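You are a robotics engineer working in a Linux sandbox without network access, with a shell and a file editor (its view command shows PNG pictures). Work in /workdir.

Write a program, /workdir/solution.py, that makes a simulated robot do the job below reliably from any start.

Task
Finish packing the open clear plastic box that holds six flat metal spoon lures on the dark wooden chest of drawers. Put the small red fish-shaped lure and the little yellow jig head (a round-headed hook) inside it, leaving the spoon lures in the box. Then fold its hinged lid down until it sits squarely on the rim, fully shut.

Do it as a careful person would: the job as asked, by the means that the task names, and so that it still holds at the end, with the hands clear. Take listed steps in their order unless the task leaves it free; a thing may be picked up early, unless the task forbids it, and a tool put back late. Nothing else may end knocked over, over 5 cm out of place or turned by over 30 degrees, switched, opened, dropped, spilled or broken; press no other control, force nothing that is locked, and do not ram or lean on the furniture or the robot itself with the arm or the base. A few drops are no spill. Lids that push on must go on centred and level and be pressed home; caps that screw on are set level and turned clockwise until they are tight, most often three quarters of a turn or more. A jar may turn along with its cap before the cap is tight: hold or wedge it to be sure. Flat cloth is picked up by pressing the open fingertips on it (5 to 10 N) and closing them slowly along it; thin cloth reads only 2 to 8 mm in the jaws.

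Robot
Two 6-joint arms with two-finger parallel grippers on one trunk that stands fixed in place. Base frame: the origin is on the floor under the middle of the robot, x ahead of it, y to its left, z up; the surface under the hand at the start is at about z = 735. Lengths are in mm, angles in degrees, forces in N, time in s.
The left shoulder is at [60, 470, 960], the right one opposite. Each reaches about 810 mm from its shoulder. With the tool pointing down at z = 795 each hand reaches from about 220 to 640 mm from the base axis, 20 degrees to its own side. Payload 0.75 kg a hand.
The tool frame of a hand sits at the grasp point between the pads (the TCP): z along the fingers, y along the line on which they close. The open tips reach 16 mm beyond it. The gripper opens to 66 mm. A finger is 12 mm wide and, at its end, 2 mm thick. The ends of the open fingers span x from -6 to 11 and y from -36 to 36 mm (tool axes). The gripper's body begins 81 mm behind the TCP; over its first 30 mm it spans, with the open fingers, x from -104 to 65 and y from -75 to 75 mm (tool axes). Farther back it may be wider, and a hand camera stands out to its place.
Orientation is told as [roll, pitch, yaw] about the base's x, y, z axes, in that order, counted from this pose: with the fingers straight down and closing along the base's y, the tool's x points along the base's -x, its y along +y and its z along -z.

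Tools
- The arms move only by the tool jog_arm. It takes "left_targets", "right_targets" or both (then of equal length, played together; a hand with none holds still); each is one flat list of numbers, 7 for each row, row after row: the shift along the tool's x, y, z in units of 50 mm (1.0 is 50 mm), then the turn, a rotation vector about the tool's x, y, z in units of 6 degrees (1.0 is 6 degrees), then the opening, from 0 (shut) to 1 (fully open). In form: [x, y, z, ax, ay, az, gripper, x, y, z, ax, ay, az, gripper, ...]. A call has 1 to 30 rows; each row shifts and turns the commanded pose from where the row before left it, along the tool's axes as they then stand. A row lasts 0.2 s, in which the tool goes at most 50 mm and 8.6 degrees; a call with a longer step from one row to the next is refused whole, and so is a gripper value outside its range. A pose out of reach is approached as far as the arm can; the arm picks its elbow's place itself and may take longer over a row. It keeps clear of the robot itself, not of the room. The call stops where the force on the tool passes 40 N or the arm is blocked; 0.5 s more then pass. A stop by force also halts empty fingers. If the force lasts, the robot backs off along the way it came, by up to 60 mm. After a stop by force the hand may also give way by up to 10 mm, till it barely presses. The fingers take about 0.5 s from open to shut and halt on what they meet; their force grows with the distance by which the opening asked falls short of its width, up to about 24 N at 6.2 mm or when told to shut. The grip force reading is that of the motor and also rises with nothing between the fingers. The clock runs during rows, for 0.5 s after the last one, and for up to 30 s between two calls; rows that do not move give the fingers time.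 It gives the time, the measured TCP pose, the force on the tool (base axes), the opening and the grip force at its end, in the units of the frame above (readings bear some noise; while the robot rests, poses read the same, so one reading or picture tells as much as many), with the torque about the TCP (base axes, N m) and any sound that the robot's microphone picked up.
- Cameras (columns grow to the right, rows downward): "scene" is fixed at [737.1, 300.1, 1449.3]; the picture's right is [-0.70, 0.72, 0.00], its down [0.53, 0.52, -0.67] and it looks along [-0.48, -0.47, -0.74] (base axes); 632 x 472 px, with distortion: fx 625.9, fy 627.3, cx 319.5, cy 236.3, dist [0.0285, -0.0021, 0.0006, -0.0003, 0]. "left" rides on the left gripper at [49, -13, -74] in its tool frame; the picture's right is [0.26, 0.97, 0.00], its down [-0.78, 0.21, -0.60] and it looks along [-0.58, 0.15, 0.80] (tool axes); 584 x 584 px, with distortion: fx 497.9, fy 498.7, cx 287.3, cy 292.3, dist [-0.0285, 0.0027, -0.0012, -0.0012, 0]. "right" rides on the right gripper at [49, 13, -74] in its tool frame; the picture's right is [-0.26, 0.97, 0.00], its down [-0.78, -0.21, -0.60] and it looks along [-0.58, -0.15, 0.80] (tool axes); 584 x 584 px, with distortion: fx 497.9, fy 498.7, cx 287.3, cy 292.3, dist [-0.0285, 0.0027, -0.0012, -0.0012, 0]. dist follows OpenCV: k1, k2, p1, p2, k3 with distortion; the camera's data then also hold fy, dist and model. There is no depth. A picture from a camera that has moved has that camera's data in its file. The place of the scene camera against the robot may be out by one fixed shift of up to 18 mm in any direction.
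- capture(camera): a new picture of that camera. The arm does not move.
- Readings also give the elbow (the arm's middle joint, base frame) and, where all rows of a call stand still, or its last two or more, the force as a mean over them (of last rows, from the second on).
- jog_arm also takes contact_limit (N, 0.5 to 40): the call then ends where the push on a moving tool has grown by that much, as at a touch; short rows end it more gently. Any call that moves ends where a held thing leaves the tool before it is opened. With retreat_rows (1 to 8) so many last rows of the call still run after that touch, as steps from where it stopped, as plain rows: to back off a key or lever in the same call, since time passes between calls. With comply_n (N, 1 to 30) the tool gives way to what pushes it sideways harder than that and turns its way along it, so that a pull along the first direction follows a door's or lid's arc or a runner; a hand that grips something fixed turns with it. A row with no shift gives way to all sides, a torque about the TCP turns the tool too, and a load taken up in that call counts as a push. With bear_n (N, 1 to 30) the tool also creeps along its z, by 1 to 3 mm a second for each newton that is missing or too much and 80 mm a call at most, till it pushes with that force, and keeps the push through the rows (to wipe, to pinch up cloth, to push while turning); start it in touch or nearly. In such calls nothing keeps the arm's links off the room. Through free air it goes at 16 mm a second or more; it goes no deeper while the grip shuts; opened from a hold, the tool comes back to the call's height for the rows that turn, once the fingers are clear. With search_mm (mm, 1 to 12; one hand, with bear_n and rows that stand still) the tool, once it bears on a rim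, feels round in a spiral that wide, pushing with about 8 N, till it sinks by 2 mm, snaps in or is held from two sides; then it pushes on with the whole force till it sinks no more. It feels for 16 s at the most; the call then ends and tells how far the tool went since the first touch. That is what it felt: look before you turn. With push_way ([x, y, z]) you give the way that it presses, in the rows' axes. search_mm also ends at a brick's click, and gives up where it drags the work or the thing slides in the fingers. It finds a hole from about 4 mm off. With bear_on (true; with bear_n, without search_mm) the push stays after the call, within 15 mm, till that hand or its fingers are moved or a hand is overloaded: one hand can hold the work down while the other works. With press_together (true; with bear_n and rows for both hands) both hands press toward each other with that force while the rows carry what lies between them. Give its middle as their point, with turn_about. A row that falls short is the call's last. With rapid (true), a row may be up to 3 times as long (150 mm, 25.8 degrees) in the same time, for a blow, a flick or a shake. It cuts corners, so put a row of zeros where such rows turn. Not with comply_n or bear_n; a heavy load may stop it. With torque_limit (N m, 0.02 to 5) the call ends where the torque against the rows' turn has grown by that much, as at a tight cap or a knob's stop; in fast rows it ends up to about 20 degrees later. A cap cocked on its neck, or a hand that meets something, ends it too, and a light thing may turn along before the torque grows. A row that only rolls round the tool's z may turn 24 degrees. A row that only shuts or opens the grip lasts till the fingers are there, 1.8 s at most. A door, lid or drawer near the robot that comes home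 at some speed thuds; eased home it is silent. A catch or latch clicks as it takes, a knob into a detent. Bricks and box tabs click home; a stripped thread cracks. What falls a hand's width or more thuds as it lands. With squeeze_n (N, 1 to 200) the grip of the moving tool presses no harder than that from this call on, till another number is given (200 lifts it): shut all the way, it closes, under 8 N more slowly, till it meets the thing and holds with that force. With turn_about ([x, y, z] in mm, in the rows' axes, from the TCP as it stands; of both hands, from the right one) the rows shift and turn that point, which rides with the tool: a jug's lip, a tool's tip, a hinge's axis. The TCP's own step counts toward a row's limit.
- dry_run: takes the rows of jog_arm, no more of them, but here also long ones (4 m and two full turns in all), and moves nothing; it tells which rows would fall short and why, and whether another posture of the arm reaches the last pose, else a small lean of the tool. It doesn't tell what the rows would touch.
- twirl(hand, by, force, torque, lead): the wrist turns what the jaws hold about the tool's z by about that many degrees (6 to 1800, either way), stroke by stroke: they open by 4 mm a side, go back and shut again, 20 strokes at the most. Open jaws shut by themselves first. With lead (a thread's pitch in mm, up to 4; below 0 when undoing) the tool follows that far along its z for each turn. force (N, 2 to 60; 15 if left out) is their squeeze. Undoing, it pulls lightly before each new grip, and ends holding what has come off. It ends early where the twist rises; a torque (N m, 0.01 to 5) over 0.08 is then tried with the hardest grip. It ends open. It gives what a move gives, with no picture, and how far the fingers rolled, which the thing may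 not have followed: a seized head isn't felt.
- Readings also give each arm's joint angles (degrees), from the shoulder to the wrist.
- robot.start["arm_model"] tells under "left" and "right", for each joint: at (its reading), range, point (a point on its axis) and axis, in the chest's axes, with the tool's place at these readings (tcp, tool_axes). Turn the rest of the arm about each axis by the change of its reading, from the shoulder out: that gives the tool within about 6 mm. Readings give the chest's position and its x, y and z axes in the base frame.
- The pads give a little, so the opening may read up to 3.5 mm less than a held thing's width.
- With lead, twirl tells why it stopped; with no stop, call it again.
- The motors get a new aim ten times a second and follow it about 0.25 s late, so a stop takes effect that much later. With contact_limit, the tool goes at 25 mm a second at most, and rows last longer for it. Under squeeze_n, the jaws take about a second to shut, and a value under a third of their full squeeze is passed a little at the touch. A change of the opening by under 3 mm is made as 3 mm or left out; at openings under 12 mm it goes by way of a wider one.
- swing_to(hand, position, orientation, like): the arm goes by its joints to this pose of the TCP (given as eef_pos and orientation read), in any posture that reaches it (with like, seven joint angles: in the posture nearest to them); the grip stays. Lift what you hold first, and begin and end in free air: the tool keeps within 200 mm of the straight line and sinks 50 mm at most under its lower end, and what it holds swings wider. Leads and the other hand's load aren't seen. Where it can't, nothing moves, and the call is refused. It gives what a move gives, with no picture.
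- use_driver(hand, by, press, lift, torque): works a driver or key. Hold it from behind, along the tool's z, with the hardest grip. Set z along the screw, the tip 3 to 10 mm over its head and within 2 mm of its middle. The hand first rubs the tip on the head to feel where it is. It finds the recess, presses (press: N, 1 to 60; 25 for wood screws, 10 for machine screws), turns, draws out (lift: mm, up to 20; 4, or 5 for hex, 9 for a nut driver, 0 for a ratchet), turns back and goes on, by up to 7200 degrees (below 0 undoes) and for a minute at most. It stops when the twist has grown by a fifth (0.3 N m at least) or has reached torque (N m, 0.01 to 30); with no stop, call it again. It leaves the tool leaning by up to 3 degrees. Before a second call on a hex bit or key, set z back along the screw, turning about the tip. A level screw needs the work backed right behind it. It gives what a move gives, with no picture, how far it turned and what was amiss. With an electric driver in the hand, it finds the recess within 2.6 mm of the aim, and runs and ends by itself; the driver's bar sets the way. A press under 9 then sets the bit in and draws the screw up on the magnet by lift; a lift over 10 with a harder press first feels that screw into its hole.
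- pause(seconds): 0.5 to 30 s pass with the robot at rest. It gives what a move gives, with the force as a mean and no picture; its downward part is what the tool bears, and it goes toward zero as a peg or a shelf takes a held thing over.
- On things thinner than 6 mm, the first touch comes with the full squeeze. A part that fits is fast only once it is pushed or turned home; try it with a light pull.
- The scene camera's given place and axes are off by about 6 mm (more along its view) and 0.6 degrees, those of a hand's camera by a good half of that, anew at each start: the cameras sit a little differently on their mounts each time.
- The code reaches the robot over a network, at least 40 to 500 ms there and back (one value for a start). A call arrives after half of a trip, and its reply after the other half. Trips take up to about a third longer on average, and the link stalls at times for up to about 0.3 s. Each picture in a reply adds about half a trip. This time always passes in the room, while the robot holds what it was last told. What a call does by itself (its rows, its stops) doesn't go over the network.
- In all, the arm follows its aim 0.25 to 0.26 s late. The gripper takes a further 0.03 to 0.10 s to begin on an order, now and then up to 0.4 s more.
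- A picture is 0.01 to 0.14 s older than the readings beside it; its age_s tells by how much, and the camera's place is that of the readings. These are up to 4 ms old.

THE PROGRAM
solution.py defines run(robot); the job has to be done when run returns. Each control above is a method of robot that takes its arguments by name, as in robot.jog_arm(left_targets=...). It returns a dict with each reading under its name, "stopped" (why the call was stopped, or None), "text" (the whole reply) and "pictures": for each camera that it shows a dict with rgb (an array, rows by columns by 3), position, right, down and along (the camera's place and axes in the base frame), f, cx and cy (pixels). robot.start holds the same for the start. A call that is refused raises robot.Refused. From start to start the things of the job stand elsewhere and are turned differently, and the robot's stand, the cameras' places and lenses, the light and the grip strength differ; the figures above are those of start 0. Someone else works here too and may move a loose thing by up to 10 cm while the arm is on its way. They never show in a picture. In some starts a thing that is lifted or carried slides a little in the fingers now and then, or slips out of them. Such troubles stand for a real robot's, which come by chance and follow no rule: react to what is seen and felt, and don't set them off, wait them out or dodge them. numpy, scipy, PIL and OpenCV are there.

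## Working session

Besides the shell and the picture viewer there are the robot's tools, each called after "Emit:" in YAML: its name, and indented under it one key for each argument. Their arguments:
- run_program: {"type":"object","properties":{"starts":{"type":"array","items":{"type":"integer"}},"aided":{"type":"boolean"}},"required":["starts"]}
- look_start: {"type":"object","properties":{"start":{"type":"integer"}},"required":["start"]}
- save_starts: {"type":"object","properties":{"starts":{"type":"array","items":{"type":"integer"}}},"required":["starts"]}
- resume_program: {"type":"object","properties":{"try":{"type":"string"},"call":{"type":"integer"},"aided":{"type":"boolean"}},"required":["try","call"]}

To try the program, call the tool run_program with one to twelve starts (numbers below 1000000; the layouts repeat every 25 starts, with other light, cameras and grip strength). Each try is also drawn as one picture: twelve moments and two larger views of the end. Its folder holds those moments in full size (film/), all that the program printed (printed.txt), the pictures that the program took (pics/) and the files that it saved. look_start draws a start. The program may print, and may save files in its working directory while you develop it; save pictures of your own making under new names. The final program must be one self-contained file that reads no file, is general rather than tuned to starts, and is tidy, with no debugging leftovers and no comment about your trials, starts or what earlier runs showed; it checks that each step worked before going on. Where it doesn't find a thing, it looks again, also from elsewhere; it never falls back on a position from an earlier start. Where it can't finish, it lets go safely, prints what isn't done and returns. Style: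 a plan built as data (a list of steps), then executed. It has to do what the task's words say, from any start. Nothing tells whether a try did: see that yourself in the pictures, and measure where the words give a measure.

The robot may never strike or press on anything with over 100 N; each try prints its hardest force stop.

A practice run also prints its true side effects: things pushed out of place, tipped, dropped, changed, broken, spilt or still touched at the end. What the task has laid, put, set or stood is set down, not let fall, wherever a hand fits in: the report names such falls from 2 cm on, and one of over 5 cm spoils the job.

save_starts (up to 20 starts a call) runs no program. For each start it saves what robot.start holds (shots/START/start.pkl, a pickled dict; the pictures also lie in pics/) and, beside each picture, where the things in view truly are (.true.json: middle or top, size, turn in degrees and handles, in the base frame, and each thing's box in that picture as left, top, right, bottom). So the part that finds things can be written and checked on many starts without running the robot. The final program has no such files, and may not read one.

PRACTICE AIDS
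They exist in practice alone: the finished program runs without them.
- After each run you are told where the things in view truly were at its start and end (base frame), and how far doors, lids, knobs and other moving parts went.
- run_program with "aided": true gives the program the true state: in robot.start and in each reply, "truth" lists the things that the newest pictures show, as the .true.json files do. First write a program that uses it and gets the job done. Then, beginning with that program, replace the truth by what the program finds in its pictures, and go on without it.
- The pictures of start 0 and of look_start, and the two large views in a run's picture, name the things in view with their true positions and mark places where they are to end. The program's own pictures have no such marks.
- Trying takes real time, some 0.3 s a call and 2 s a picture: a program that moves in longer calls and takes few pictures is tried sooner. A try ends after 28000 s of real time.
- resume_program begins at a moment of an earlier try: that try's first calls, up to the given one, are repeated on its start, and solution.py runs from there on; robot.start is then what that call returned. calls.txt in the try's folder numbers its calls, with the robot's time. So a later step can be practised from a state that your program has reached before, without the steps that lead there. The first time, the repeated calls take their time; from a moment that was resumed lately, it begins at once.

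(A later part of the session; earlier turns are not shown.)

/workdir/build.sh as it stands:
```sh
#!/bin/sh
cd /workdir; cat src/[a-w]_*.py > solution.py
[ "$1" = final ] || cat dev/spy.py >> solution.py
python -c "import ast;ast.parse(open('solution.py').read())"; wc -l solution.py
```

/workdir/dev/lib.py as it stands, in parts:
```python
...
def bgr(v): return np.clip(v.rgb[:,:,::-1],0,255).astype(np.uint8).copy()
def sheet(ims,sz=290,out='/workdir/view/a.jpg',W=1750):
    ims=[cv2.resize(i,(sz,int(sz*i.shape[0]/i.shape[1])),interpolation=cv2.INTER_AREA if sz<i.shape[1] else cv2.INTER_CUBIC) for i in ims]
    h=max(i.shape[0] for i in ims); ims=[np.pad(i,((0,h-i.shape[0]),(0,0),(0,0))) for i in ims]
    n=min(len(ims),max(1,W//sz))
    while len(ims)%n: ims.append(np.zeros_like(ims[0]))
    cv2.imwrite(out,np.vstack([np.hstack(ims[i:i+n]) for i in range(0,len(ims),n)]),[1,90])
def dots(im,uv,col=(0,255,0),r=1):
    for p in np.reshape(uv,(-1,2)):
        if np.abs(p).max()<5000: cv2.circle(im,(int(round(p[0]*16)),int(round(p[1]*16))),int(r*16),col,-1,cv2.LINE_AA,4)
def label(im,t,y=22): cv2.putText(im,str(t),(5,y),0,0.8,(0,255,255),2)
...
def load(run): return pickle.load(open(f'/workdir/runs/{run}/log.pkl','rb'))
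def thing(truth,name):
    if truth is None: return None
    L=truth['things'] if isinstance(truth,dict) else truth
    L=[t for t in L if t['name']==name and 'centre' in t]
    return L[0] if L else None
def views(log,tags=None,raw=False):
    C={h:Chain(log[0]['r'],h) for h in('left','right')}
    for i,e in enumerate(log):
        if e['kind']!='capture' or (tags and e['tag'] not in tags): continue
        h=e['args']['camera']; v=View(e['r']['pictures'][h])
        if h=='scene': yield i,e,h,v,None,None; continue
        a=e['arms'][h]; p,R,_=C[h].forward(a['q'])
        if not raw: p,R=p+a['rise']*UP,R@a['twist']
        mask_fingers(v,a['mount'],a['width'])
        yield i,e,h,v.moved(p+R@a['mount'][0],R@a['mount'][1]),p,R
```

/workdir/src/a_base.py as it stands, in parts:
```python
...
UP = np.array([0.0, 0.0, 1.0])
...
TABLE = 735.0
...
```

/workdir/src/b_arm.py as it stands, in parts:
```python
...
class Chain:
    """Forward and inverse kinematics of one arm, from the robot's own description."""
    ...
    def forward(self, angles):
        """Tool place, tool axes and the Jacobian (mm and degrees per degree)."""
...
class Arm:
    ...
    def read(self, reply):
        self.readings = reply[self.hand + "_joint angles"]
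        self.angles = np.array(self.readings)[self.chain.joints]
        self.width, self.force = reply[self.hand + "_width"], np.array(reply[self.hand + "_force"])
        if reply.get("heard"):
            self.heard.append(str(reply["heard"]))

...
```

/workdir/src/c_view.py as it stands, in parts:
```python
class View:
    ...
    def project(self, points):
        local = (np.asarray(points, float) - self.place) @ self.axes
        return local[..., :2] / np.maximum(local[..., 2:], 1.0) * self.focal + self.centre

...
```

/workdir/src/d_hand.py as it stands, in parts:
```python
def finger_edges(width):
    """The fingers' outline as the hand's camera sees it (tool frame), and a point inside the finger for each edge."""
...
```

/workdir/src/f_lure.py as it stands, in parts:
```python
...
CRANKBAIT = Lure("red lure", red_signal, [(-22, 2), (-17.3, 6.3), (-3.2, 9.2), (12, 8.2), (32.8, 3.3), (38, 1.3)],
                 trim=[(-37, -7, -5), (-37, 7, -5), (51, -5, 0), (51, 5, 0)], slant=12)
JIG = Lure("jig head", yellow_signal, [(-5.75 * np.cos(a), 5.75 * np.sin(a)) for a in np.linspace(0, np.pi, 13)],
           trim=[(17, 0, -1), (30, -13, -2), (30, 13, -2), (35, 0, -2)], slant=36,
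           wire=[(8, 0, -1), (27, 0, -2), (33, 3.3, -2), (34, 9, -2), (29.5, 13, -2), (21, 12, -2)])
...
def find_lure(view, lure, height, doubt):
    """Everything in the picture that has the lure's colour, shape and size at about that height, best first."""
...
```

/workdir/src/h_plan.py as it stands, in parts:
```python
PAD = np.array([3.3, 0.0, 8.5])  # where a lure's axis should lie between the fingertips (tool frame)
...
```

```bash
cd /workdir; cat src/f_lure.py src/g_room.py src/h_plan.py
```

```text
def red_signal(view):
    r, g, b = cv2.split(view.rgb)
    return (r - g) * (np.abs(b - g) < 0.45 * (r - g))


def yellow_signal(view):
    r, g, b = cv2.split(view.rgb)
    return np.minimum(r, g) - b - np.maximum(g - r, 0) - 2 * np.maximum(r - 1.5 * g, 0)


class Lure:
    """A lure's shape. Its frame has the origin where it is gripped and x toward the hook."""

    def __init__(self, name, signal, profile, trim, slant, wire=()):
        around = np.radians(np.arange(0, 360, 15))
        self.name, self.signal, self.slant = name, signal, slant
        self.body = np.vstack([np.c_[np.full(len(around), x), r * np.cos(around), r * np.sin(around)]
                               for x, r in profile])
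        self.radius, self.length = self.body[:, 2].max(), np.ptp(self.body[:, 0])
        self.opening, self.release = 2 * self.radius + 17, 2 * self.radius + 7
        self.wire = np.array(wire, float)
        self.hull = np.vstack([self.body[::6], trim])


# slant: how far the jaws may be off square to the lure's axis; trim: the ends of lip and hook.
CRANKBAIT = Lure("red lure", red_signal, [(-22, 2), (-17.3, 6.3), (-3.2, 9.2), (12, 8.2), (32.8, 3.3), (38, 1.3)],
                 trim=[(-37, -7, -5), (-37, 7, -5), (51, -5, 0), (51, 5, 0)], slant=12)
JIG = Lure("jig head", yellow_signal, [(-5.75 * np.cos(a), 5.75 * np.sin(a)) for a in np.linspace(0, np.pi, 13)],
           trim=[(17, 0, -1), (30, -13, -2), (30, 13, -2), (35, 0, -2)], slant=36,
           wire=[(8, 0, -1), (27, 0, -2), (33, 3.3, -2), (34, 9, -2), (29.5, 13, -2), (21, 12, -2)])
COMPASS = np.array([heading(a)[:2] for a in range(0, 360, 10)]).T


def fit_body(view, lure, pixels, height, doubt):
    """Place and heading of a lure whose outline matches a patch of pixels; None if the patch has another shape."""
    extents = pixels @ COMPASS
    ends = pixels[extents.argmax(0)]
    extents = extents.max(0) + 0.3
    seen = np.all([view.shows(ends + step, 1) for step in 2 * COMPASS.T[::9]], 0)
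    if seen.mean() < 0.55:
        return None
    middle, axis, _, _ = footprint(view.on_plane(pixels, height))
    pixel_mm = np.linalg.norm(middle - view.place) / view.focal[0]

    def misses(x):
        outline = view.project(x[:3] + lure.body @ rot([0, 0, x[3]]).T)
        return ((outline @ COMPASS).max(0) - extents)[seen]

    headings = [0.0] if len(lure.wire) else [azimuth(axis), azimuth(-axis)]
    fit = min((least_squares(lambda x: np.r_[misses(x) / 3, (x[2] - height) / doubt, (x[3] - yaw) / 60],
                             np.r_[middle, yaw], loss="soft_l1") for yaw in headings), key=lambda fit: fit.cost)
    miss = np.percentile(np.abs(misses(fit.x)), 80) * pixel_mm / (0.07 * lure.radius + 0.9 * pixel_mm)
    miss = np.hypot(miss, (fit.x[2] - height) / (4 * doubt + 5))
    return dict(place=fit.x[:3], yaw=fit.x[3], miss=miss, whole=seen.all()) if miss < 3 else None


def find_hook(view, wire, place):
    """Heading of the thin dark hook that leaves a jig's ball, and how plainly it shows (0 to 1)."""
    grey, best = np.log(view.rgb[:, :, 1] + 15), (0.0, 0.0)
    yaws = np.arange(0, 360, 2.0)
    turns = Rotation.from_euler("z", yaws[:, None], degrees=True).as_matrix()
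    for side in (1, -1):
        points, normals = [], []
        for a, b in zip(wire * [1, side, 1], wire[1:] * [1, side, 1]):
            points.append(np.linspace(a, b, int(np.linalg.norm(b - a) / 1.2), endpoint=False))
            normals.append(np.tile(np.cross(UP, unit(b - a)), (len(points[-1]), 1)))
        line = np.vstack(points) + np.arange(-3, 3.1, 0.75)[:, None, None] * np.vstack(normals)
        pixels = view.project(place + np.einsum("tij,knj->ktni", turns, line))
        profile = view.sample(grey, pixels)
        ridge = (np.minimum(profile[:-6], profile[6:]) - profile[3:-3]).max(0)
        score = (np.clip(ridge / 0.25, -0.3, 1) * view.shows(pixels[4])).mean(1)
        best = max(best, (score.max(), yaws[score.argmax()]))
    return best[1], best[0]


def find_lure(view, lure, height, doubt):
    """Everything in the picture that has the lure's colour, shape and size at about that height, best first."""
    signal, found, tried = lure.signal(view) * view.free, [], np.zeros(view.free.shape, bool)
    for level in (85, 60, 42):
        for pixels in blobs(signal > level, 10):
            x, y = pixels.astype(int).T
            _, _, length, width = footprint(view.on_plane(pixels, height))
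            if tried[y, x].any() or not (0.45 < length / lure.length < 1.9 and 1 < width / lure.radius < 4):
                continue
            edge = 0.45 * np.percentile(signal[y, x], 60)
            labels = cv2.connectedComponents((signal > edge).astype(np.uint8), connectivity=4)[1]
            patch = labels == np.bincount(labels[y, x], labels[y, x] > 0).argmax()
            tried |= patch
            sight = fit_body(view, lure, np.argwhere(patch)[:, ::-1].astype(float), height, doubt)
            if sight:
                sight["plain"] = 1.0
                if len(lure.wire):
                    sight["yaw"], sight["plain"] = find_hook(view, lure.wire, sight["place"])
                found.append(sight)
    return sorted(found, key=lambda sight: sight["miss"] - sight["plain"])


def find_clutter(view, place):
    """Spots round a lure on green paper where something else shows, each with a weight; dark grey counts most."""
    span = np.arange(-60, 60.1, 2.0)
    spots = place + np.stack(np.meshgrid(span, span, [0.0]), -1)[:, :, 0]
    pixels = view.project(spots)
    r, g, b = cv2.split(view.sample(view.rgb, pixels))
    green, shown = g / (r + b + 10), view.shows(pixels)
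    paper = np.percentile(green[20:41, 20:41], 75)
    other = cv2.morphologyEx((shown & (green < paper - 0.09) & (paper > 0.54)).astype(np.uint8), cv2.MORPH_OPEN,
                             np.ones((5, 5), np.uint8)) > 0
    return spots[other], np.where((g < 90) & (r < 1.15 * g), 1.0, 0.3)[other]


def block_points(x, y, z, spacing=17.0):
    """Points on the faces of a block given by its three spans."""
    grid = np.stack(np.meshgrid(*(np.linspace(a, b, int((b - a) / spacing) + 2) for a, b in (x, y, z))), -1)
    return np.unique(np.vstack([grid.take(end, axis).reshape(-1, 3) for axis in range(3) for end in (0, -1)]), axis=0)


def block_distance(points, low, high):
    x, y, z = (np.maximum(np.maximum(low[k] - points[..., k], points[..., k] - high[k]), 0) for k in range(3))
    return np.sqrt(x * x + y * y + z * z)


# The gripper behind its fingers (tool frame): rail, long bracket and wrist; and the camera's housing (camera frame).
HAND_BODY = np.vstack([block_points((-28, 44), (-75, 75), (-111, -79)), block_points((-120, -30), (-26, 26), (-145, -92)),
                       block_points((-35, 35), (-35, 35), (-235, -111), 36)])
CAMERA_BODY = block_points((-25, 25), (-22, 22), (-26, 0), 12)


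def fingers(width):
    """Points on both fingers (tool frame)."""
    sections = finger_points(width)
    finger = np.vstack([np.linspace(a, b, 3, endpoint=False).reshape(-1, 3) for a, b in zip(sections, sections[1:])])
    return np.vstack([finger, finger * [1, -1, 1]])


def hand_shape(arm, width, load=()):
    """Points of the whole hand with what it holds (tool frame), and the berth that each of them should get."""
    points = np.vstack([fingers(width), HAND_BODY, arm.mount[0] + CAMERA_BODY @ arm.mount[1].T])
    berth = np.r_[5.0 + 0.065 * np.linalg.norm(points, axis=1), np.full(len(load), 5.0)]
    return np.vstack([points, np.reshape(load, (-1, 3))]), berth


def lowest_point(axes, points):
    return float((points @ axes[2]).min())


class Box:
    """Where the box stands, how far its lid is open, and the place and heading (box frame) of lures seen in it."""

    def __init__(self, origin, yaw, angle):
        self.origin, self.yaw, self.angle, self.packed = np.array(origin, float), yaw, angle, {}

    @property
    def axes(self):
        return rot([0, 0, self.yaw])

    def world(self, points):
        return self.origin + np.asarray(points, float) @ self.axes.T

    def local(self, points):
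        return (np.asarray(points, float) - self.origin) @ self.axes

    def room(self, places, axes, shape):
        """By how much (mm) a hand at these places keeps more than its berth from all that it must not touch.

        That is the walls, the lid, the packed lures, the robot's own plate and the unseen space behind the box.
        """
        points = np.asarray(places)[..., None, :] + shape[0] @ axes.T
        local, far = self.local(points), 2000.0
        flat = (local - HINGE) @ lid_axes(self.angle)
        beside = np.maximum(np.abs(local[..., 0]) - BOX_HALF[0], np.abs(local[..., 1]) - BOX_HALF[1])
        gaps = [np.hypot(np.maximum(np.maximum(beside, -BOX_WALL - beside), 0), np.maximum(local[..., 2] - BOX_HEIGHT, 0)),
                block_distance(flat, [0, -BOX_HALF[1], -1.5], [LID_SPAN[1], BOX_HALF[1], 1.5]),
                block_distance(flat, [0, -TAB_HALF, -1.5], [TAB_END, TAB_HALF, 1.5]),
                block_distance(points, [-far, -far, -far], [210, far, 845]),
                block_distance(local, [175, -far, -far], [far, far, 200])]
        gaps += [block_distance((local - place) @ rot([0, 0, yaw]), lure.body.min(0), lure.body.max(0))
                 for lure, (place, yaw) in self.packed.items()]
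        return (np.min(gaps, 0) - shape[1]).min(-1)


PAD = np.array([3.3, 0.0, 8.5])  # where a lure's axis should lie between the fingertips (tool frame)
FINGERTIP = np.array([3.8, 0.0, 16.0])
HOVER = 70.0  # a grasp is approached from this far back along the fingers
CARRY_LEVEL, RELEASE_LEVEL, CLUTTER_LEVEL = 72.0, 10.0, 42.0  # heights of the hand's lowest point over the table


def cheapest(options, judge):
    """The least (cost, result) of (base cost, option) pairs; judge(option, budget) gives (extra cost, result) or None."""
    best = (np.inf, None)
    for cost, option in sorted(options, key=lambda pair: pair[0]):
        if cost >= best[0]:
            break
        verdict = judge(option, best[0] - cost)
        if verdict and cost + verdict[0] < best[0]:
            best = cost + verdict[0], verdict[1]
    return best


def crowding(room):
    """Cost of a clearance: nothing with room to spare, and forbidding when over 3 mm of the berth are lost."""
    return np.where(room > -3, 1.5 * np.maximum(0, 7 - room) + 6 * np.maximum(0, -room), np.inf)


def plan_view(arm, box, target, distance, yaw):
    """Joint angles from which the hand's camera sees the target from about that distance and heading."""
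    shape = hand_shape(arm, FULL_WIDTH)

    def judge(option, _):
        turn, pitch, roll, extra = option
        axes = tool_axes(yaw + turn, pitch, roll)
        place = target - axes @ (arm.mount[0] + (distance + extra) * arm.mount[1] @ unit([0, -0.18, 1]))
        angles = arm.solve(place, axes) if box is None or box.room(place, axes, shape) > 12 else None
        return None if angles is None else (0, angles)

    options = itertools.product((0, -20, 20, -40, 40), (0, 10, 20, -10), (0, -10, 10, -20, 20), (0, 40, 80))
    return cheapest([(np.abs(option) @ [0.3, 1, 1, 0.2], option) for option in options], judge)[1]


def plan_release(arm, box, lure, centre, turn):
    """Cost and tool pose (box frame) for setting down a lure held at a centre and turn (tool frame).

    The lure is to lie just over the spoons, as level as may be, and rather in their gap than on them.
    """
    body, lift = centre + lure.body[::5] @ turn.T, (CARRY_LEVEL - RELEASE_LEVEL) * UP
    shape = hand_shape(arm, lure.release, centre + lure.hull @ turn.T)
    yaw, pitch, roll = np.array(list(itertools.product(range(-180, 180, 10), range(-36, 37, 6), range(-18, 19, 9)))).T
    axes = Rotation.from_euler("ZXY", np.c_[yaw, roll, -pitch], degrees=True).as_matrix() @ DOWN
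    middle = axes @ body.mean(0)
    height = RELEASE_LEVEL - (axes[:, 2] @ np.vstack([body, fingers(lure.release)]).T).min(1)
    spots = np.array(list(itertools.product(range(-35, 22, 7), range(-26, 50, 7), [0])), float)
    places = spots + np.c_[-middle[:, :2], height][:, None]
    across = places[..., 1:2] + (axes[:, 1] @ body.T)[:, None]
    on_spoons = (np.clip(across - 16, 0, 10) + 3 * np.clip(-10 - across, 0, 10)).mean(-1)
    fall = height + middle[:, 2] - RELEASE_LEVEL - lure.radius
    wrist_turn = np.abs(wrap(yaw + box.yaw - azimuth(box.origin - arm.shoulder)))
    costs = (0.3 * np.abs(pitch) + 0.5 * np.abs(roll) + 0.02 * wrist_turn + fall + 0.2 * fall ** 2)[:, None] + 0.6 * on_spoons
    reach = np.linalg.norm(box.world(places - WRIST_LENGTH * axes[:, None, :, 2]) - arm.shoulder, axis=-1)
    costs[reach > WRIST_REACH - 6] = np.inf

    def judge(k, budget):
        turned, extra, room = box.axes @ axes[k], costs[k] - costs[k].min(), np.full(len(spots), 99.0)
        for every, share in ((7, 0), (1, 0), (2, 0.3), (2, 0.6), (2, 1)):
            live = extra + crowding(room) < budget
            if not live.any():
                return None
            room[live] = np.minimum(room[live], box.room(box.world(places[k, live] + share * lift), turned,
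                                                         [part[::every] for part in shape]))
        extra = extra + crowding(room)
        for n in np.argsort(extra)[:3]:
            if extra[n] < budget and all(arm.solve(box.world(places[k, n] + up), turned) is not None for up in (0, lift)):
                return extra[n], (places[k, n], axes[k])
        return None

    return cheapest(zip(costs.min(1), range(len(axes))), judge)


def grip_place(lure, sight, axes):
    """Tool place that has the lure between the pads, and how far it stays back to keep a fingertip off the ground."""
    back = max(0.0, -lowest_point(axes, fingers(lure.opening) - PAD) - lure.radius - 1.8)
    return sight["place"] - axes @ (PAD + [0, 0, back]), back


def plan_grip(arm, box, lure, sight, clutter):
    """Tool axes for taking the lure across its axis, clear of what lies round it and fit for setting it down."""
    shape, (spots, weights) = hand_shape(arm, lure.opening), clutter

    @functools.cache
    def release_cost(flip, pitch):
        return plan_release(arm, box, lure, PAD, tool_axes(flip, pitch).T)[0] if lure.length > 3 * lure.radius else 0.0

    def judge(option, budget):
        flip, slant, pitch, roll = option
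        axes = tool_axes(sight["yaw"] + flip + slant, pitch, roll)
        place, back = grip_place(lure, sight, axes)
        cost = 4 * back + crowding(box.room(place - np.outer([0, 35, HOVER], axes[:, 2]), axes, shape).min())
        if len(spots):
            low = place + shape[0] @ axes.T
            gaps = np.linalg.norm(spots[:, None, :2] - low[low[:, 2] < TABLE + 36, :2], axis=2).min(1)
            cost += 0.03 * weights @ np.maximum(0, 10 - gaps)
        if cost >= budget or back > 4 or any(arm.solve(place - gap * axes[:, 2], axes) is None for gap in (-4, HOVER + 8)):
            return None
        return cost + min(release_cost(flip, pitch), 300), axes

    outward = azimuth(sight["place"] - arm.shoulder)
    options = itertools.product((0, 180), np.linspace(-lure.slant, lure.slant, 7), range(-24, 25, 8), range(-15, 16, 5))
    return cheapest([(12 * (slant / lure.slant) ** 2 + 0.4 * abs(pitch) + abs(roll)
                      + 0.04 * abs(wrap(sight["yaw"] + flip - outward)), (flip, slant, pitch, roll))
                     for flip, slant, pitch, roll in options], judge)[1]


def raised(arm, place, axes, height):
    """Joint angles for a pose lifted to a height, drawn in toward the shoulder as far as the reach demands."""
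    inward = unit((arm.shoulder - place) * [1, 1, 0])
    for pull in range(0, 121, 10):
        angles = arm.solve(np.r_[place[:2], max(height, place[2])] + pull * inward, axes)
        if angles is not None:
            return angles
    return None


def plan_route(arm, box, goal):
    """Joint goals that lead to the goal clear of the box and above what lies on the table, as low as may be."""
    shape = hand_shape(arm, max(arm.width, arm.opening), arm.load)
    (a, a_axes), (b, b_axes) = arm.pose(), arm.pose(goal)
    back = (a + b) / 2 - 70 * box.axes[:, 0]

    def room(angles):
        place, axes = arm.pose(angles)
        return min(place[2] + lowest_point(axes, shape[0]) - TABLE - CLUTTER_LEVEL, box.room(place, axes, shape), 8.0)

    needed, best = min(room(arm.angles), room(goal)) - 1.5, (-np.inf, None)
    for lift in (0, 30, 60, 100, 150, 200):
        height = min(a[2], b[2]) + lift
        for middle in ([], [(a, b_axes)], [(b, a_axes)], [(back, a_axes), (back, b_axes)]):
            route = [raised(arm, *pose, height) for pose in [(a, a_axes), *middle, (b, b_axes)]] + [goal]
            if any(via is None for via in route):
                continue
            least = min(room(angles) for p, q in zip([arm.angles] + route, route)
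                        for angles in np.linspace(p, q, int(np.abs(q - p) @ [0.9, 0.9, 0.7, 0.3, 0.3, 0.2]) + 2))
            if least >= needed:
                return route
            best = max(best, (least, route), key=lambda pair: pair[0])
    if best[0] < needed - 8:
        raise Trouble(f"no clear way for the {arm.hand} hand")
    return best[1]


def plan_touch(arm, box, point):
    """Joint angles that put the shut fingertips at a point of the box's frame, as upright as the reach allows."""
    point = box.world(point)
    tipping = np.cross(unit((point - arm.shoulder) * [1, 1, 0]), UP)
    for lean in range(0, 46):
        axes = rot(lean * tipping) @ tool_axes(box.yaw)
        angles = arm.solve(point - axes @ FINGERTIP, axes)
        if angles is not None:
            return angles
    raise Trouble("the lid is out of reach")
```

```bash
cd /workdir; ./build.sh
```

```text
1211 solution.py
```

Emit:
run_program:
  starts: [0]
  aided: true

```text
start 0: the program ran to its end; ended at 401 s after 288 calls; force stops 0; side effects: none; picture: runs/008_start0/film.png
truly, at the start (base frame, mm): red crankbait middle [444.0, 38.0, 744.0], turned -15.0 degrees; clear lure box top [485.0, -90.0, 738.0], turned -80.0 degrees; yellow jig head middle [414.0, -236.0, 744.0], turned -132.0 degrees; clear lure box lid middle [561.0, -77.0, 853.0], turned to 100.0 degrees (shut 0.0, open 110.0); line counter middle [480.0, -270.0, 754.0], turned 20.0 degrees; gold spoon lure middle [458.0, -136.0, 741.0], turned -80.0 degrees; silver spoon lure middle [443.0, -57.0, 741.0], turned -79.0 degrees; clear lure box middle [485.0, -90.0, 760.0], turned -80.0 degrees; gold spoon lure middle [492.0, -129.0, 741.0], turned -77.0 degrees; fishing magazine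 middle [470.0, -305.0, 737.0], turned -3.0 degrees; silver spoon lure middle [478.0, -50.0, 741.0], turned -81.0 degrees; gold spoon lure middle [526.0, -123.0, 741.0], turned -81.0 degrees; silver spoon lure middle [513.0, -44.0, 741.0], turned -83.0 degrees; lip balm middle [523.0, -344.0, 747.0], turned -114.0 degrees; split shot tin lid middle [610.0, 65.0, 761.0], turned 0.0 degrees; split shot tin middle [610.0, 65.0, 750.0], turned 0.0 degrees
truly, at the end (base frame, mm): red crankbait middle [501.0, -57.0, 749.0], turned -71.0 degrees; clear lure box top [485.0, -89.0, 738.0], turned -80.0 degrees; yellow jig head middle [422.0, -229.0, 744.0], turned -136.0 degrees; clear lure box lid middle [562.0, -76.0, 853.0], turned to 100.2 degrees (shut 0.0, open 110.0); line counter middle [486.0, -267.0, 754.0], turned 17.0 degrees; gold spoon lure middle [458.0, -135.0, 741.0], turned -80.0 degrees; gold spoon lure middle [492.0, -128.0, 741.0], turned -77.0 degrees; fishing magazine middle [474.0, -301.0, 737.0], turned -6.0 degrees; clear lure box middle [485.0, -89.0, 760.0], turned -80.0 degrees; gold spoon lure middle [526.0, -122.0, 741.0], turned -82.0 degrees; silver spoon lure middle [444.0, -56.0, 741.0], turned -79.0 degrees; lip balm middle [525.0, -343.0, 747.0], turned -118.0 degrees; silver spoon lure middle [478.0, -49.0, 741.0], turned -82.0 degrees; silver spoon lure middle [514.0, -43.0, 741.0], turned -83.0 degrees; boar skull middle [719.0, -197.0, 822.0], turned -62.0 degrees; yellow cap middle [451.0, -512.0, 774.0], turned -62.0 degrees
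truly, parts that move: clear lure box lid turns from 0 (shut) to 110 (open) degrees: 100 at the start, 100 to 100.2 on the way, 100.2 at the end; camping lantern power button slides from 0 (shut) to 3 (open) mm: -0 at the start, -0 to -0 on the way, -0 at the end; black spinning reel crank turns from 0 (shut) to 360 (open) degrees: 0.5 at the start, 0.5 to 0.5 on the way, 0.5 at the end; top chest drawer slides from 0 (shut) to 285 (open) mm: 0 at the start, 0 to 0 on the way, 0 at the end
put the red lure into the box: the red lure is out of sight
put the jig head into the box: the fingers do not come to the jig head
put the jig head into the box: the fingers do not come to the jig head
put the jig head into the box: the fingers do not come to the jig head
put the jig head into the box: the fingers do not come to the jig head
put the jig head into the box: the fingers do not come to the jig head
put the jig head into the box: the fingers do not come to the jig head
put the jig head into the box: the fingers do not come to the jig head
put the jig head into the box: the fingers do not come to the jig head
Not done: put the jig head into the box; shut the lid; take the hands away
```

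```bash
cd /workdir; ls runs | tail -3; ls runs/008_start0 | head; cat > dev/v1.py <<'EOF'
exec(open('/workdir/dev/lib.py').read())
log=load(sys.argv[1])
C={h:Chain(log[0]['r'],h) for h in('left','right')}
a,b=int(sys.argv[2]),int(sys.argv[3])
for i,e in enumerate(log):
    if not(a<=i<b) or i==0: continue
    r=e['r']; 
    h='left' if ('left_targets' in e['args'] or e['args'].get('hand')=='left' or e['args'].get('camera')=='left') else 'right'
    s=f"{i} {r.get('clock',0):.0f} {e['kind'][:4]} {h[0]} {'/'.join(e['stack'][-2:])}"
    if e['kind']=='jog_arm':
        q=np.array(r[h+'_joint angles'])[C[h].joints]
        s+=f" n={len(e['args'][h+'_targets'])//7}"
        w=e['loc'].get('want')
        if w is not None:
            s+=f" dq={q-w} dp={(C[h].forward(q)[0]-C[h].forward(w)[0]).round(1)}"
        s+=f" w={r[h+'_width']} F={r[h+'_force']}"
    if 'off' in e['loc']: s+=f" off={e['loc']['off'].round(1)}"
    print(s)
EOF
python dev/v1.py 008_start0 0 110
```

```text
007_start0
007_start3
008_start0
calls.txt
film
film.png
log.pkl
pics
printed.txt
solution.py
1 1 swin l calibrate
2 4 jog_ l calibrate n=14 dq=[-0.08 -0.26 -0.02  0.29 -0.2  -0.04] dp=[-0.4 -0.   0.9] w=66.0 F=[3.4, -12.3, 4.3]
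3 6 jog_ l calibrate n=4 w=33.0 F=[4.2, -6.7, -0.1]
4 0 capt l calibrate
5 9 jog_ l calibrate n=4 w=66.0 F=[0.3, 5.5, -2.9]
6 0 capt l calibrate
7 12 jog_ l calibrate/park n=12 dq=[-0.05 -0.47  0.15 -0.02  0.07 -0.  ] dp=[-1.1  0.9  1.4] w=66.0 F=[-0.7, 0.0, -9.3]
8 13 swin r calibrate
9 17 jog_ r calibrate n=14 dq=[-0.08 -0.36  0.06  0.4   0.01 -0.05] dp=[-0.7 -1.1  0.7] w=66.0 F=[3.8, 12.1, 3.1]
10 19 jog_ r calibrate n=4 w=33.0 F=[3.8, 11.3, 1.9]
11 0 capt r calibrate
12 21 jog_ r calibrate n=4 w=66.0 F=[1.8, 9.6, 0.6]
13 0 capt r calibrate
14 24 jog_ r calibrate/park n=12 dq=[-0.14 -0.15  0.03  0.08  0.06 -0.19] dp=[-0.3 -0.6  0.5] w=66.0 F=[1.7, 2.3, -8.8]
15 0 capt r find_box/scene
16 28 jog_ r view_box/move n=11 dq=[ 0.19 -0.2   0.26  0.   -0.21  0.21] dp=[-1.3  0.9  0.3] w=66.0 F=[-14.1, -13.3, -5.5]
17 0 capt r find_box/view_box
18 31 jog_ r move/park n=10 dq=[ 0.16  0.16  0.03  0.   -0.14  0.31] dp=[ 0.1  0.9 -0.9] w=66.0 F=[10.4, 6.3, 3.7]
19 35 jog_ l view_box/move n=14 dq=[ 0.21 -0.27  0.81 -0.2   0.    0.23] dp=[-2.6  0.8 -2.2] w=66.0 F=[-19.3, 23.5, -8.4]
20 0 capt l find_box/view_box
21 0 capt r spots/scene
22 37 jog_ l search/move n=6 dq=[ 0.07  0.3   0.2  -0.08  0.09 -0.22] dp=[-1.2  1.  -3.9] w=66.0 F=[5.6, -6.4, 5.8]
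23 0 capt l pick/search
24 49 jog_ l pick/move n=30 dq=[  0.1    3.27 -11.15   5.55  14.14  47.61] dp=[ 5.8 -9.9 14.1] w=34.9 F=[13.6, -16.4, -3.9]
25 52 jog_ l pick/move n=13 dq=[ 0.1   0.27 -0.05 -0.25  0.14 -0.09] dp=[-0.7  0.3 -2.2] w=34.9 F=[8.6, -14.3, -6.2]
26 0 capt l pick/track
27 54 jog_ l recover/withdraw n=4 dq=[ 0.    0.21 -0.51  0.3   0.3  -0.32] dp=[ 0.7 -1.4  0.3] w=34.9 F=[-1.5, 2.8, -9.4]
28 61 jog_ l search/move n=30 dq=[  0.    -1.84   8.81  -5.08 -12.37 -48.54] dp=[ 16.    5.5 -26. ] w=34.9 F=[-13.6, 20.3, -1.8]
29 64 jog_ l search/move n=13 dq=[ 0.    0.06  0.21  0.02 -0.37  0.06] dp=[ 0.1 -0.3 -1.7] w=34.9 F=[-15.3, 21.2, -3.6]
30 0 capt l pick/search
31 67 jog_ l search/move n=6 dq=[ 0.06  0.37 -0.43  0.1   0.11  0.12] dp=[-0.1 -1.2 -1.5] w=34.9 F=[-22.3, 22.9, -3.6]
32 0 capt l pick/search
33 77 jog_ l pick/move n=30 dq=[ 0.26  1.53 -6.84  2.14  9.45 52.14] dp=[-4.3 -4.4 15.4] w=34.9 F=[18.9, -20.4, -3.9]
34 80 jog_ l pick/move n=13 dq=[-0.14  0.03  0.16 -0.06 -0.15  0.14] dp=[ 0.7  1.4 -1.1] w=34.9 F=[18.1, -18.8, -4.1]
35 0 capt l pick/track
36 83 jog_ l pick n=5 dq=[ 0.03  0.06  0.26  0.   -0.2   0.35] dp=[-1.   0.4 -1.8] w=34.9 F=[-15.2, 14.2, 4.6]
37 0 capt l pick/track
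38 85 jog_ l pick n=6 dq=[-0.01 -0.12  0.17 -0.2  -0.01  0.13] dp=[0.1 0.8 0.4] w=34.9 F=[-15.8, 15.2, 6.0]
39 87 jog_ l pick n=5 dq=[ 0.01 -0.15  0.14  0.   -0.04  0.09] dp=[-0.1  0.   0.8] w=34.9 F=[-17.6, 15.2, 5.7]
40 0 capt l pick/track
41 89 jog_ l pick n=4 w=16.6 F=[-11.6, 9.1, 5.6] off=[0.7 0.1 0.9]
42 91 jog_ l pick n=7 dq=[-0.08  0.3  -0.02  0.2   0.15 -0.5 ] dp=[-0.8  1.2 -3.2] w=16.6 F=[17.9, -16.7, -7.9] off=[0.7 0.1 0.9]
43 93 jog_ l pick/withdraw n=6 dq=[ 0.1   0.13  0.14 -0.11 -0.18  0.18] dp=[-0.8 -0.3 -1.9] w=16.6 F=[-2.4, 1.9, -8.7] off=[0.7 0.1 0.9]
44 100 jog_ l put/move n=30 dq=[  -9.49  -18.04   28.42    4.42   -6.4  -102.01] dp=[ 11.8 122.4  23.9] w=16.6 F=[17.2, -16.3, -3.3]
45 105 jog_ l put/move n=22 dq=[-0.09  0.16  0.52  0.12  0.3  -0.01] dp=[-1.5  3.4 -5.9] w=16.6 F=[-8.5, 12.3, 3.3]
46 0 capt l put
47 107 jog_ l put n=2 dq=[ 0.1   0.11 -0.16 -0.33  0.32  0.26] dp=[-0.4  0.2 -0.5] w=16.6 F=[-16.9, 23.3, 3.3]
48 109 jog_ l put n=7 dq=[ 0.   -0.1   0.1   0.25 -0.21 -0.07] dp=[-0.3 -0.8  0.7] w=16.6 F=[1.3, -2.4, 3.9]
49 110 jog_ l put n=4 dq=[ 0.   -0.1   0.11  0.05 -0.05 -0.03] dp=[-0.2 -0.   0.5] w=16.6 F=[-13.2, 17.1, 6.0]
50 112 jog_ l put n=4 w=25.6 F=[-16.5, 22.1, 4.7]
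51 114 jog_ l put/withdraw n=7 dq=[ 0.    0.38 -0.4  -0.03  0.33 -0.19] dp=[ 0.   0.3 -2.3] w=25.6 F=[2.0, -2.6, -7.6]
52 121 jog_ l move/park n=27 dq=[ 0.24 -0.89 -0.21  0.04 -0.34  0.17] dp=[ 0.4 -1.6  5.3] w=65.5 F=[11.3, -7.3, 2.5]
53 124 jog_ r view_box/move n=11 dq=[ 0.    0.25 -0.29 -0.38  0.21 -0.  ] dp=[ 1.3 -0.6 -0.6] w=66.0 F=[-12.7, -14.7, -6.1]
54 0 capt r check_packed/view_box
55 0 capt r spots/scene
56 127 jog_ r search/move n=8 dq=[ 0.14 -0.12  0.16  0.   -0.06 -0.18] dp=[-1.   0.4  0.1] w=66.0 F=[12.1, 9.5, -1.3]
57 0 capt r pick/search
58 129 jog_ r pick/move n=6 dq=[-0.21  0.34 -0.24  0.07  0.13 -0.34] dp=[ 1.1 -1.  -1.6] w=28.9 F=[-10.7, -7.0, 4.6]
59 0 capt r pick/track
60 132 jog_ r pick n=5 dq=[ 0.   -0.14  0.11  0.2  -0.36 -0.56] dp=[0.4 1.  0.6] w=28.9 F=[0.2, 1.3, 5.5]
61 0 capt r pick/track
62 134 jog_ r pick n=6 dq=[-0.1   0.12  0.1  -0.25 -0.17  0.2 ] dp=[ 0.4 -1.4 -1.3] w=28.9 F=[-6.3, -5.1, 3.7]
63 135 jog_ r pick n=2 dq=[ 0.03  0.1   0.   -0.25 -0.07  0.4 ] dp=[ 0.1 -0.4 -0.7] w=28.9 F=[-3.3, -3.4, 2.4]
64 136 jog_ r pick n=2 dq=[ 0.1   0.12  0.    0.25  0.1  -0.4 ] dp=[-1.5  0.7 -1. ] w=28.9 F=[7.4, 5.9, -8.0]
65 137 jog_ r pick n=2 dq=[-0.07  0.    0.    0.15  0.   -0.1 ] dp=[ 0.1 -0.1 -0. ] w=28.9 F=[8.8, 6.7, -7.7]
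66 139 jog_ r pick n=5 dq=[-0.1  -0.55  0.   -0.08  0.28  0.  ] dp=[ 1.4 -0.2  4.3] w=28.9 F=[-7.0, -4.4, 10.8]
67 0 capt r pick/track
68 140 jog_ r pick n=2 dq=[ 0.    0.14  0.26 -0.15 -0.39  0.22] dp=[-0.6 -0.9 -2.1] w=28.9 F=[1.5, 0.7, -9.1] off=[-0.4  0.6  4.6]
69 142 jog_ r pick n=2 dq=[ 0.   -0.1   0.26 -0.15 -0.19  0.22] dp=[-0.5 -0.8 -0.2] w=28.9 F=[0.4, 0.9, -9.4] off=[-0.4  0.6  4.6]
70 143 jog_ r pick n=2 dq=[ 0.    0.   -0.04 -0.15  0.01  0.22] dp=[ 0.4 -0.2  0.2] w=28.9 F=[0.8, -0.2, -8.7] off=[-0.4  0.6  4.6]
71 144 jog_ r pick n=5 dq=[ 0.   -0.43 -0.4   0.3   0.65 -0.08] dp=[1.4 1.8 4.8] w=29.1 F=[-12.5, -8.1, 11.8] off=[-0.4  0.6  4.6]
72 0 capt r pick/track off=[-0.4  0.6  4.6]
73 146 jog_ r pick n=2 dq=[ 0.    0.29 -0.25  0.04  0.57 -0.2 ] dp=[-1.  -0.7 -1.3] w=28.9 F=[8.3, 6.7, -9.9] off=[1.5 0.4 4.6]
74 147 jog_ r pick n=2 dq=[ 0.   -0.01 -0.05  0.    0.27 -0.19] dp=[-0.4 -0.4  0.3] w=28.9 F=[11.8, 9.0, -7.3] off=[1.5 0.4 4.6]
75 149 jog_ r pick n=5 dq=[ 0.   -0.59  0.1  -0.09  0.51  0.41] dp=[-0.1 -0.5  4.2] w=28.9 F=[-1.1, -1.8, 15.0] off=[1.5 0.4 4.6]
76 0 capt r pick/track off=[1.5 0.4 4.6]
77 150 jog_ r pick n=2 dq=[ 0.    0.03  0.1   0.15  0.39 -0.22] dp=[-2.  -1.  -0.6] w=28.9 F=[5.2, 3.6, -10.0] off=[-0.3  1.   4.9]
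78 151 jog_ r pick n=2 dq=[ 0.    0.    0.    0.15  0.19 -0.22] dp=[-0.8 -0.1 -0. ] w=28.9 F=[7.6, 6.6, -7.7] off=[-0.3  1.   4.9]
79 152 jog_ r pick n=2 dq=[ 0.   -0.1   0.   -0.55 -0.01  0.78] dp=[ 1.2 -0.9  0.8] w=28.9 F=[11.1, 6.6, -7.5] off=[-0.3  1.   4.9]
80 154 jog_ r pick n=2 dq=[ 0.   -0.2   0.2  -0.05 -0.4   0.08] dp=[0.6 0.3 0.8] w=28.9 F=[10.7, 7.1, -7.3] off=[-0.3  1.   4.9]
81 155 jog_ r pick n=5 dq=[ 0.   -0.75  0.13  0.2  -0.07 -0.1 ] dp=[1.3 1.6 5.3] w=29.1 F=[-12.6, -8.9, 12.7] off=[-0.3  1.   4.9]
82 0 capt r pick/track off=[-0.3  1.   4.9]
83 157 jog_ r pick n=2 dq=[-0.13 -0.02 -0.41  0.14 -0.15 -0.1 ] dp=[3.2 1.5 1.7] w=28.9 F=[-0.5, -0.8, -8.4] off=[1.3 0.7 4.9]
84 158 jog_ r pick n=2 dq=[-0.03 -0.1  -0.01 -0.06 -0.05  0.05] dp=[0.7 0.1 0.8] w=28.9 F=[12.4, 7.0, -8.9] off=[1.3 0.7 4.9]
85 160 jog_ r pick n=5 dq=[ 0.   -0.7   0.1  -0.1   0.18  0.  ] dp=[1.1 0.5 5.1] w=28.9 F=[-4.2, -3.6, 13.2] off=[1.3 0.7 4.9]
86 0 capt r pick/track off=[1.3 0.7 4.9]
87 161 jog_ r pick n=2 dq=[ 0.   -0.01 -0.21  0.33  0.23 -0.09] dp=[0.1 1.  0.8] w=28.9 F=[-0.7, -1.1, -8.1] off=[0.3 0.2 4.8]
88 163 jog_ r pick n=5 dq=[ 0.   -0.58 -0.07  0.3   0.47 -0.19] dp=[0.4 1.1 4.8] w=28.9 F=[-0.1, 0.4, 13.8] off=[0.3 0.2 4.8]
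89 0 capt r pick/track off=[0.3 0.2 4.8]
90 165 jog_ r recover/withdraw n=7 dq=[ 0.1  -0.21  0.26 -0.18 -0.34 -0.01] dp=[-0.1  0.3  0.5] w=28.9 F=[1.8, 1.4, -9.6]
91 167 jog_ r search/move n=6 dq=[-0.19 -0.03  0.26  0.05 -0.44 -0.33] dp=[ 0.7 -0.9 -1. ] w=28.9 F=[11.7, 8.0, -4.1]
92 0 capt r pick/search
93 171 jog_ r pick/move n=11 dq=[-0.11 -0.01  0.04  0.17 -0.11 -0.03] dp=[ 0.3 -0.2 -0.1] w=28.9 F=[-10.7, -7.2, 3.8]
94 0 capt r pick/track
95 173 jog_ r pick n=5 dq=[ 0.02 -0.15  0.11  0.3  -0.24  0.01] dp=[-0.1  1.1  0.7] w=28.9 F=[2.8, 1.3, 5.4]
96 0 capt r pick/track
97 175 jog_ r pick n=6 dq=[ 0.1   0.14  0.2  -0.05 -0.01 -0.08] dp=[-1.9 -0.6 -1.8] w=28.9 F=[-4.9, -4.4, 4.0]
98 176 jog_ r pick n=2 dq=[ 0.04  0.1  -0.31 -0.2   0.1   0.3 ] dp=[1.4 0.8 0.4] w=28.9 F=[-7.5, -4.0, 4.1]
99 178 jog_ r pick n=5 dq=[ 0.   -0.44 -0.18 -0.19  0.53  0.13] dp=[1.2 0.2 4.1] w=29.1 F=[1.7, 1.2, 13.7]
100 0 capt r pick/track
101 179 jog_ r pick n=2 dq=[ 0.    0.01  0.02  0.05 -0.02 -0.06] dp=[-0.2  0.  -0.2] w=28.9 F=[12.2, 9.7, -9.4] off=[0.8 0.5 4.9]
102 181 jog_ r pick n=5 dq=[ 0.   -0.77  0.1  -0.38  0.41  0.14] dp=[ 1.1 -0.4  5.6] w=29.2 F=[0.8, 1.1, 15.4] off=[0.8 0.5 4.9]
103 0 capt r pick/track off=[0.8 0.5 4.9]
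104 183 jog_ r pick n=2 dq=[ 0.    0.1   0.1  -0.05  0.11  0.21] dp=[-1.1 -1.  -1.1] w=28.9 F=[-0.3, 0.5, -9.7] off=[-1.   0.5  6. ]
105 184 jog_ r pick n=2 dq=[0.   0.   0.   0.   0.   0.21] dp=[ 0. -0.  0.] w=28.9 F=[0.8, 0.4, -8.6] off=[-1.   0.5  6. ]
106 185 jog_ r pick n=2 dq=[ 0.   -0.1  -0.1   0.    0.    0.21] dp=[0.9 0.6 1.2] w=28.9 F=[1.4, 1.1, -8.6] off=[-1.   0.5  6. ]
107 187 jog_ r pick n=5 dq=[-0.1  -0.78  0.    0.2   0.55 -0.59] dp=[0.9 0.2 6.1] w=29.2 F=[-9.5, -6.7, 15.0] off=[-1.   0.5  6. ]
108 0 capt r pick/track off=[-1.   0.5  6. ]
109 188 jog_ r pick n=2 dq=[ 0.   -0.05 -0.1   0.15  0.11 -0.02] dp=[0.2 0.6 0.8] w=28.9 F=[4.7, 4.9, -9.9] off=[1.3 0.1 5.3]
```

View /workdir/runs/008_start0/film.png

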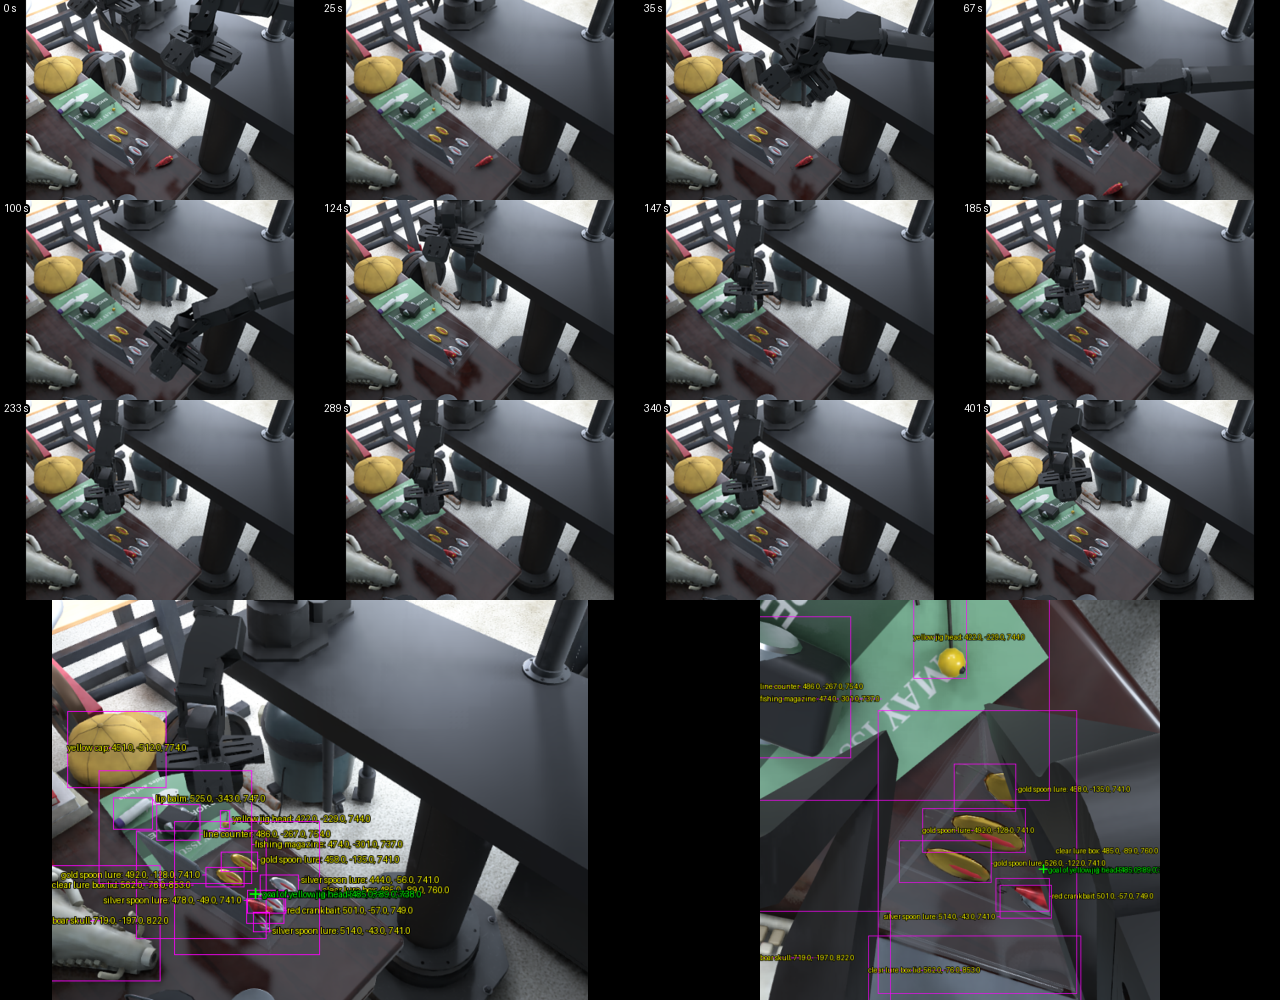

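```bash
cd /workdir; python - <<'EOF'
import re
s=open('dev/lib.py').read()
s=s.replace("if not raw: p,R=p+a['rise']*UP,R@a['twist']","if not raw: p,R=p+a['rise']*UP,a['twist']@R")
open('dev/lib.py','w').write(s)
EOF
cat > dev/v2.py <<'EOF'
exec(open('/workdir/dev/lib.py').read())
log=load(sys.argv[1]); ids=[int(x) for x in sys.argv[2].split(',')]
ims=[]
for i,e,h,v,p,R in views(log):
    if i not in ids: continue
    im=bgr(v); lure=JIG if e['loc'].get('lure')=='jig head' else CRANKBAIT
    if p is not None:
        w=e['arms'][h]['width']
        for a,b in finger_edges(w)[0]: dots(im,v.project(p+np.linspace(a,b,12)@R.T),(255,0,255))
        dots(im,v.project(p+R@PAD),(255,255,0),2)
        S=find_lure(v,lure,TABLE+lure.radius+2,6)
        for s in S[:1]:
            t=thing(e['r'].get('truth'),'yellow jig head' if lure is JIG else 'red crankbait')
            print(i,'place',s['place'],'yaw %.0f miss %.2f plain %.2f'%(s['yaw'],s['miss'],s['plain']),'tool',(s['place']-p)@R,'tcp',p,'z axis',R[:,2],'true',t and t['centre'])
            dots(im,v.project(s['place']),(0,255,0),2)
    label(im,i); ims.append(im)
sheet(ims,int(sys.argv[3]) if len(sys.argv)>3 else 584)
EOF
python dev/v2.py 008_start0 40,57,59,61,67,72
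```

```text
40 place [518.8   75.82 745.79] yaw -16 miss 0.16 plain 1.00 tool [3.96 0.09 9.39] tcp [512.66  77.67 753.72] z axis [ 0.27 -0.08 -0.96] true [526.0, 73.0, 744.0]
57 place [ 421.81 -218.48  743.46] yaw 228 miss 0.19 plain 0.94 tool [-67.33   2.44 147.  ] tcp [ 362.27 -250.12  890.44] z axis [-0.  0. -1.] true [414.0, -236.0, 744.0]
59 place [ 421.67 -220.1   745.19] yaw 230 miss 0.25 plain 0.61 tool [ 4.45  0.42 74.89] tcp [ 425.23 -216.96  820.05] z axis [-0. -0. -1.] true [414.0, -236.0, 744.0]
61 place [ 421.48 -220.05  746.83] yaw 230 miss 0.30 plain 0.83 tool [ 4.86  0.26 38.29] tcp [ 424.76 -216.82  785.16] z axis [ 0.    0.01 -1.  ] true [414.0, -236.0, 744.0]
67 place [ 423.06 -220.1   745.08] yaw 230 miss 0.26 plain 0.94 tool [ 2.7   0.52 13.42] tcp [ 425.22 -218.46  758.5 ] z axis [ 0.  0. -1.] true [414.0, -236.0, 744.0]
72 place [ 423.4  -219.64  745.62] yaw 230 miss 0.35 plain 0.94 tool [ 4.72  0.38 13.14] tcp [ 426.83 -216.45  758.78] z axis [ 0.  0. -1.] true [414.0, -236.0, 744.0]
```

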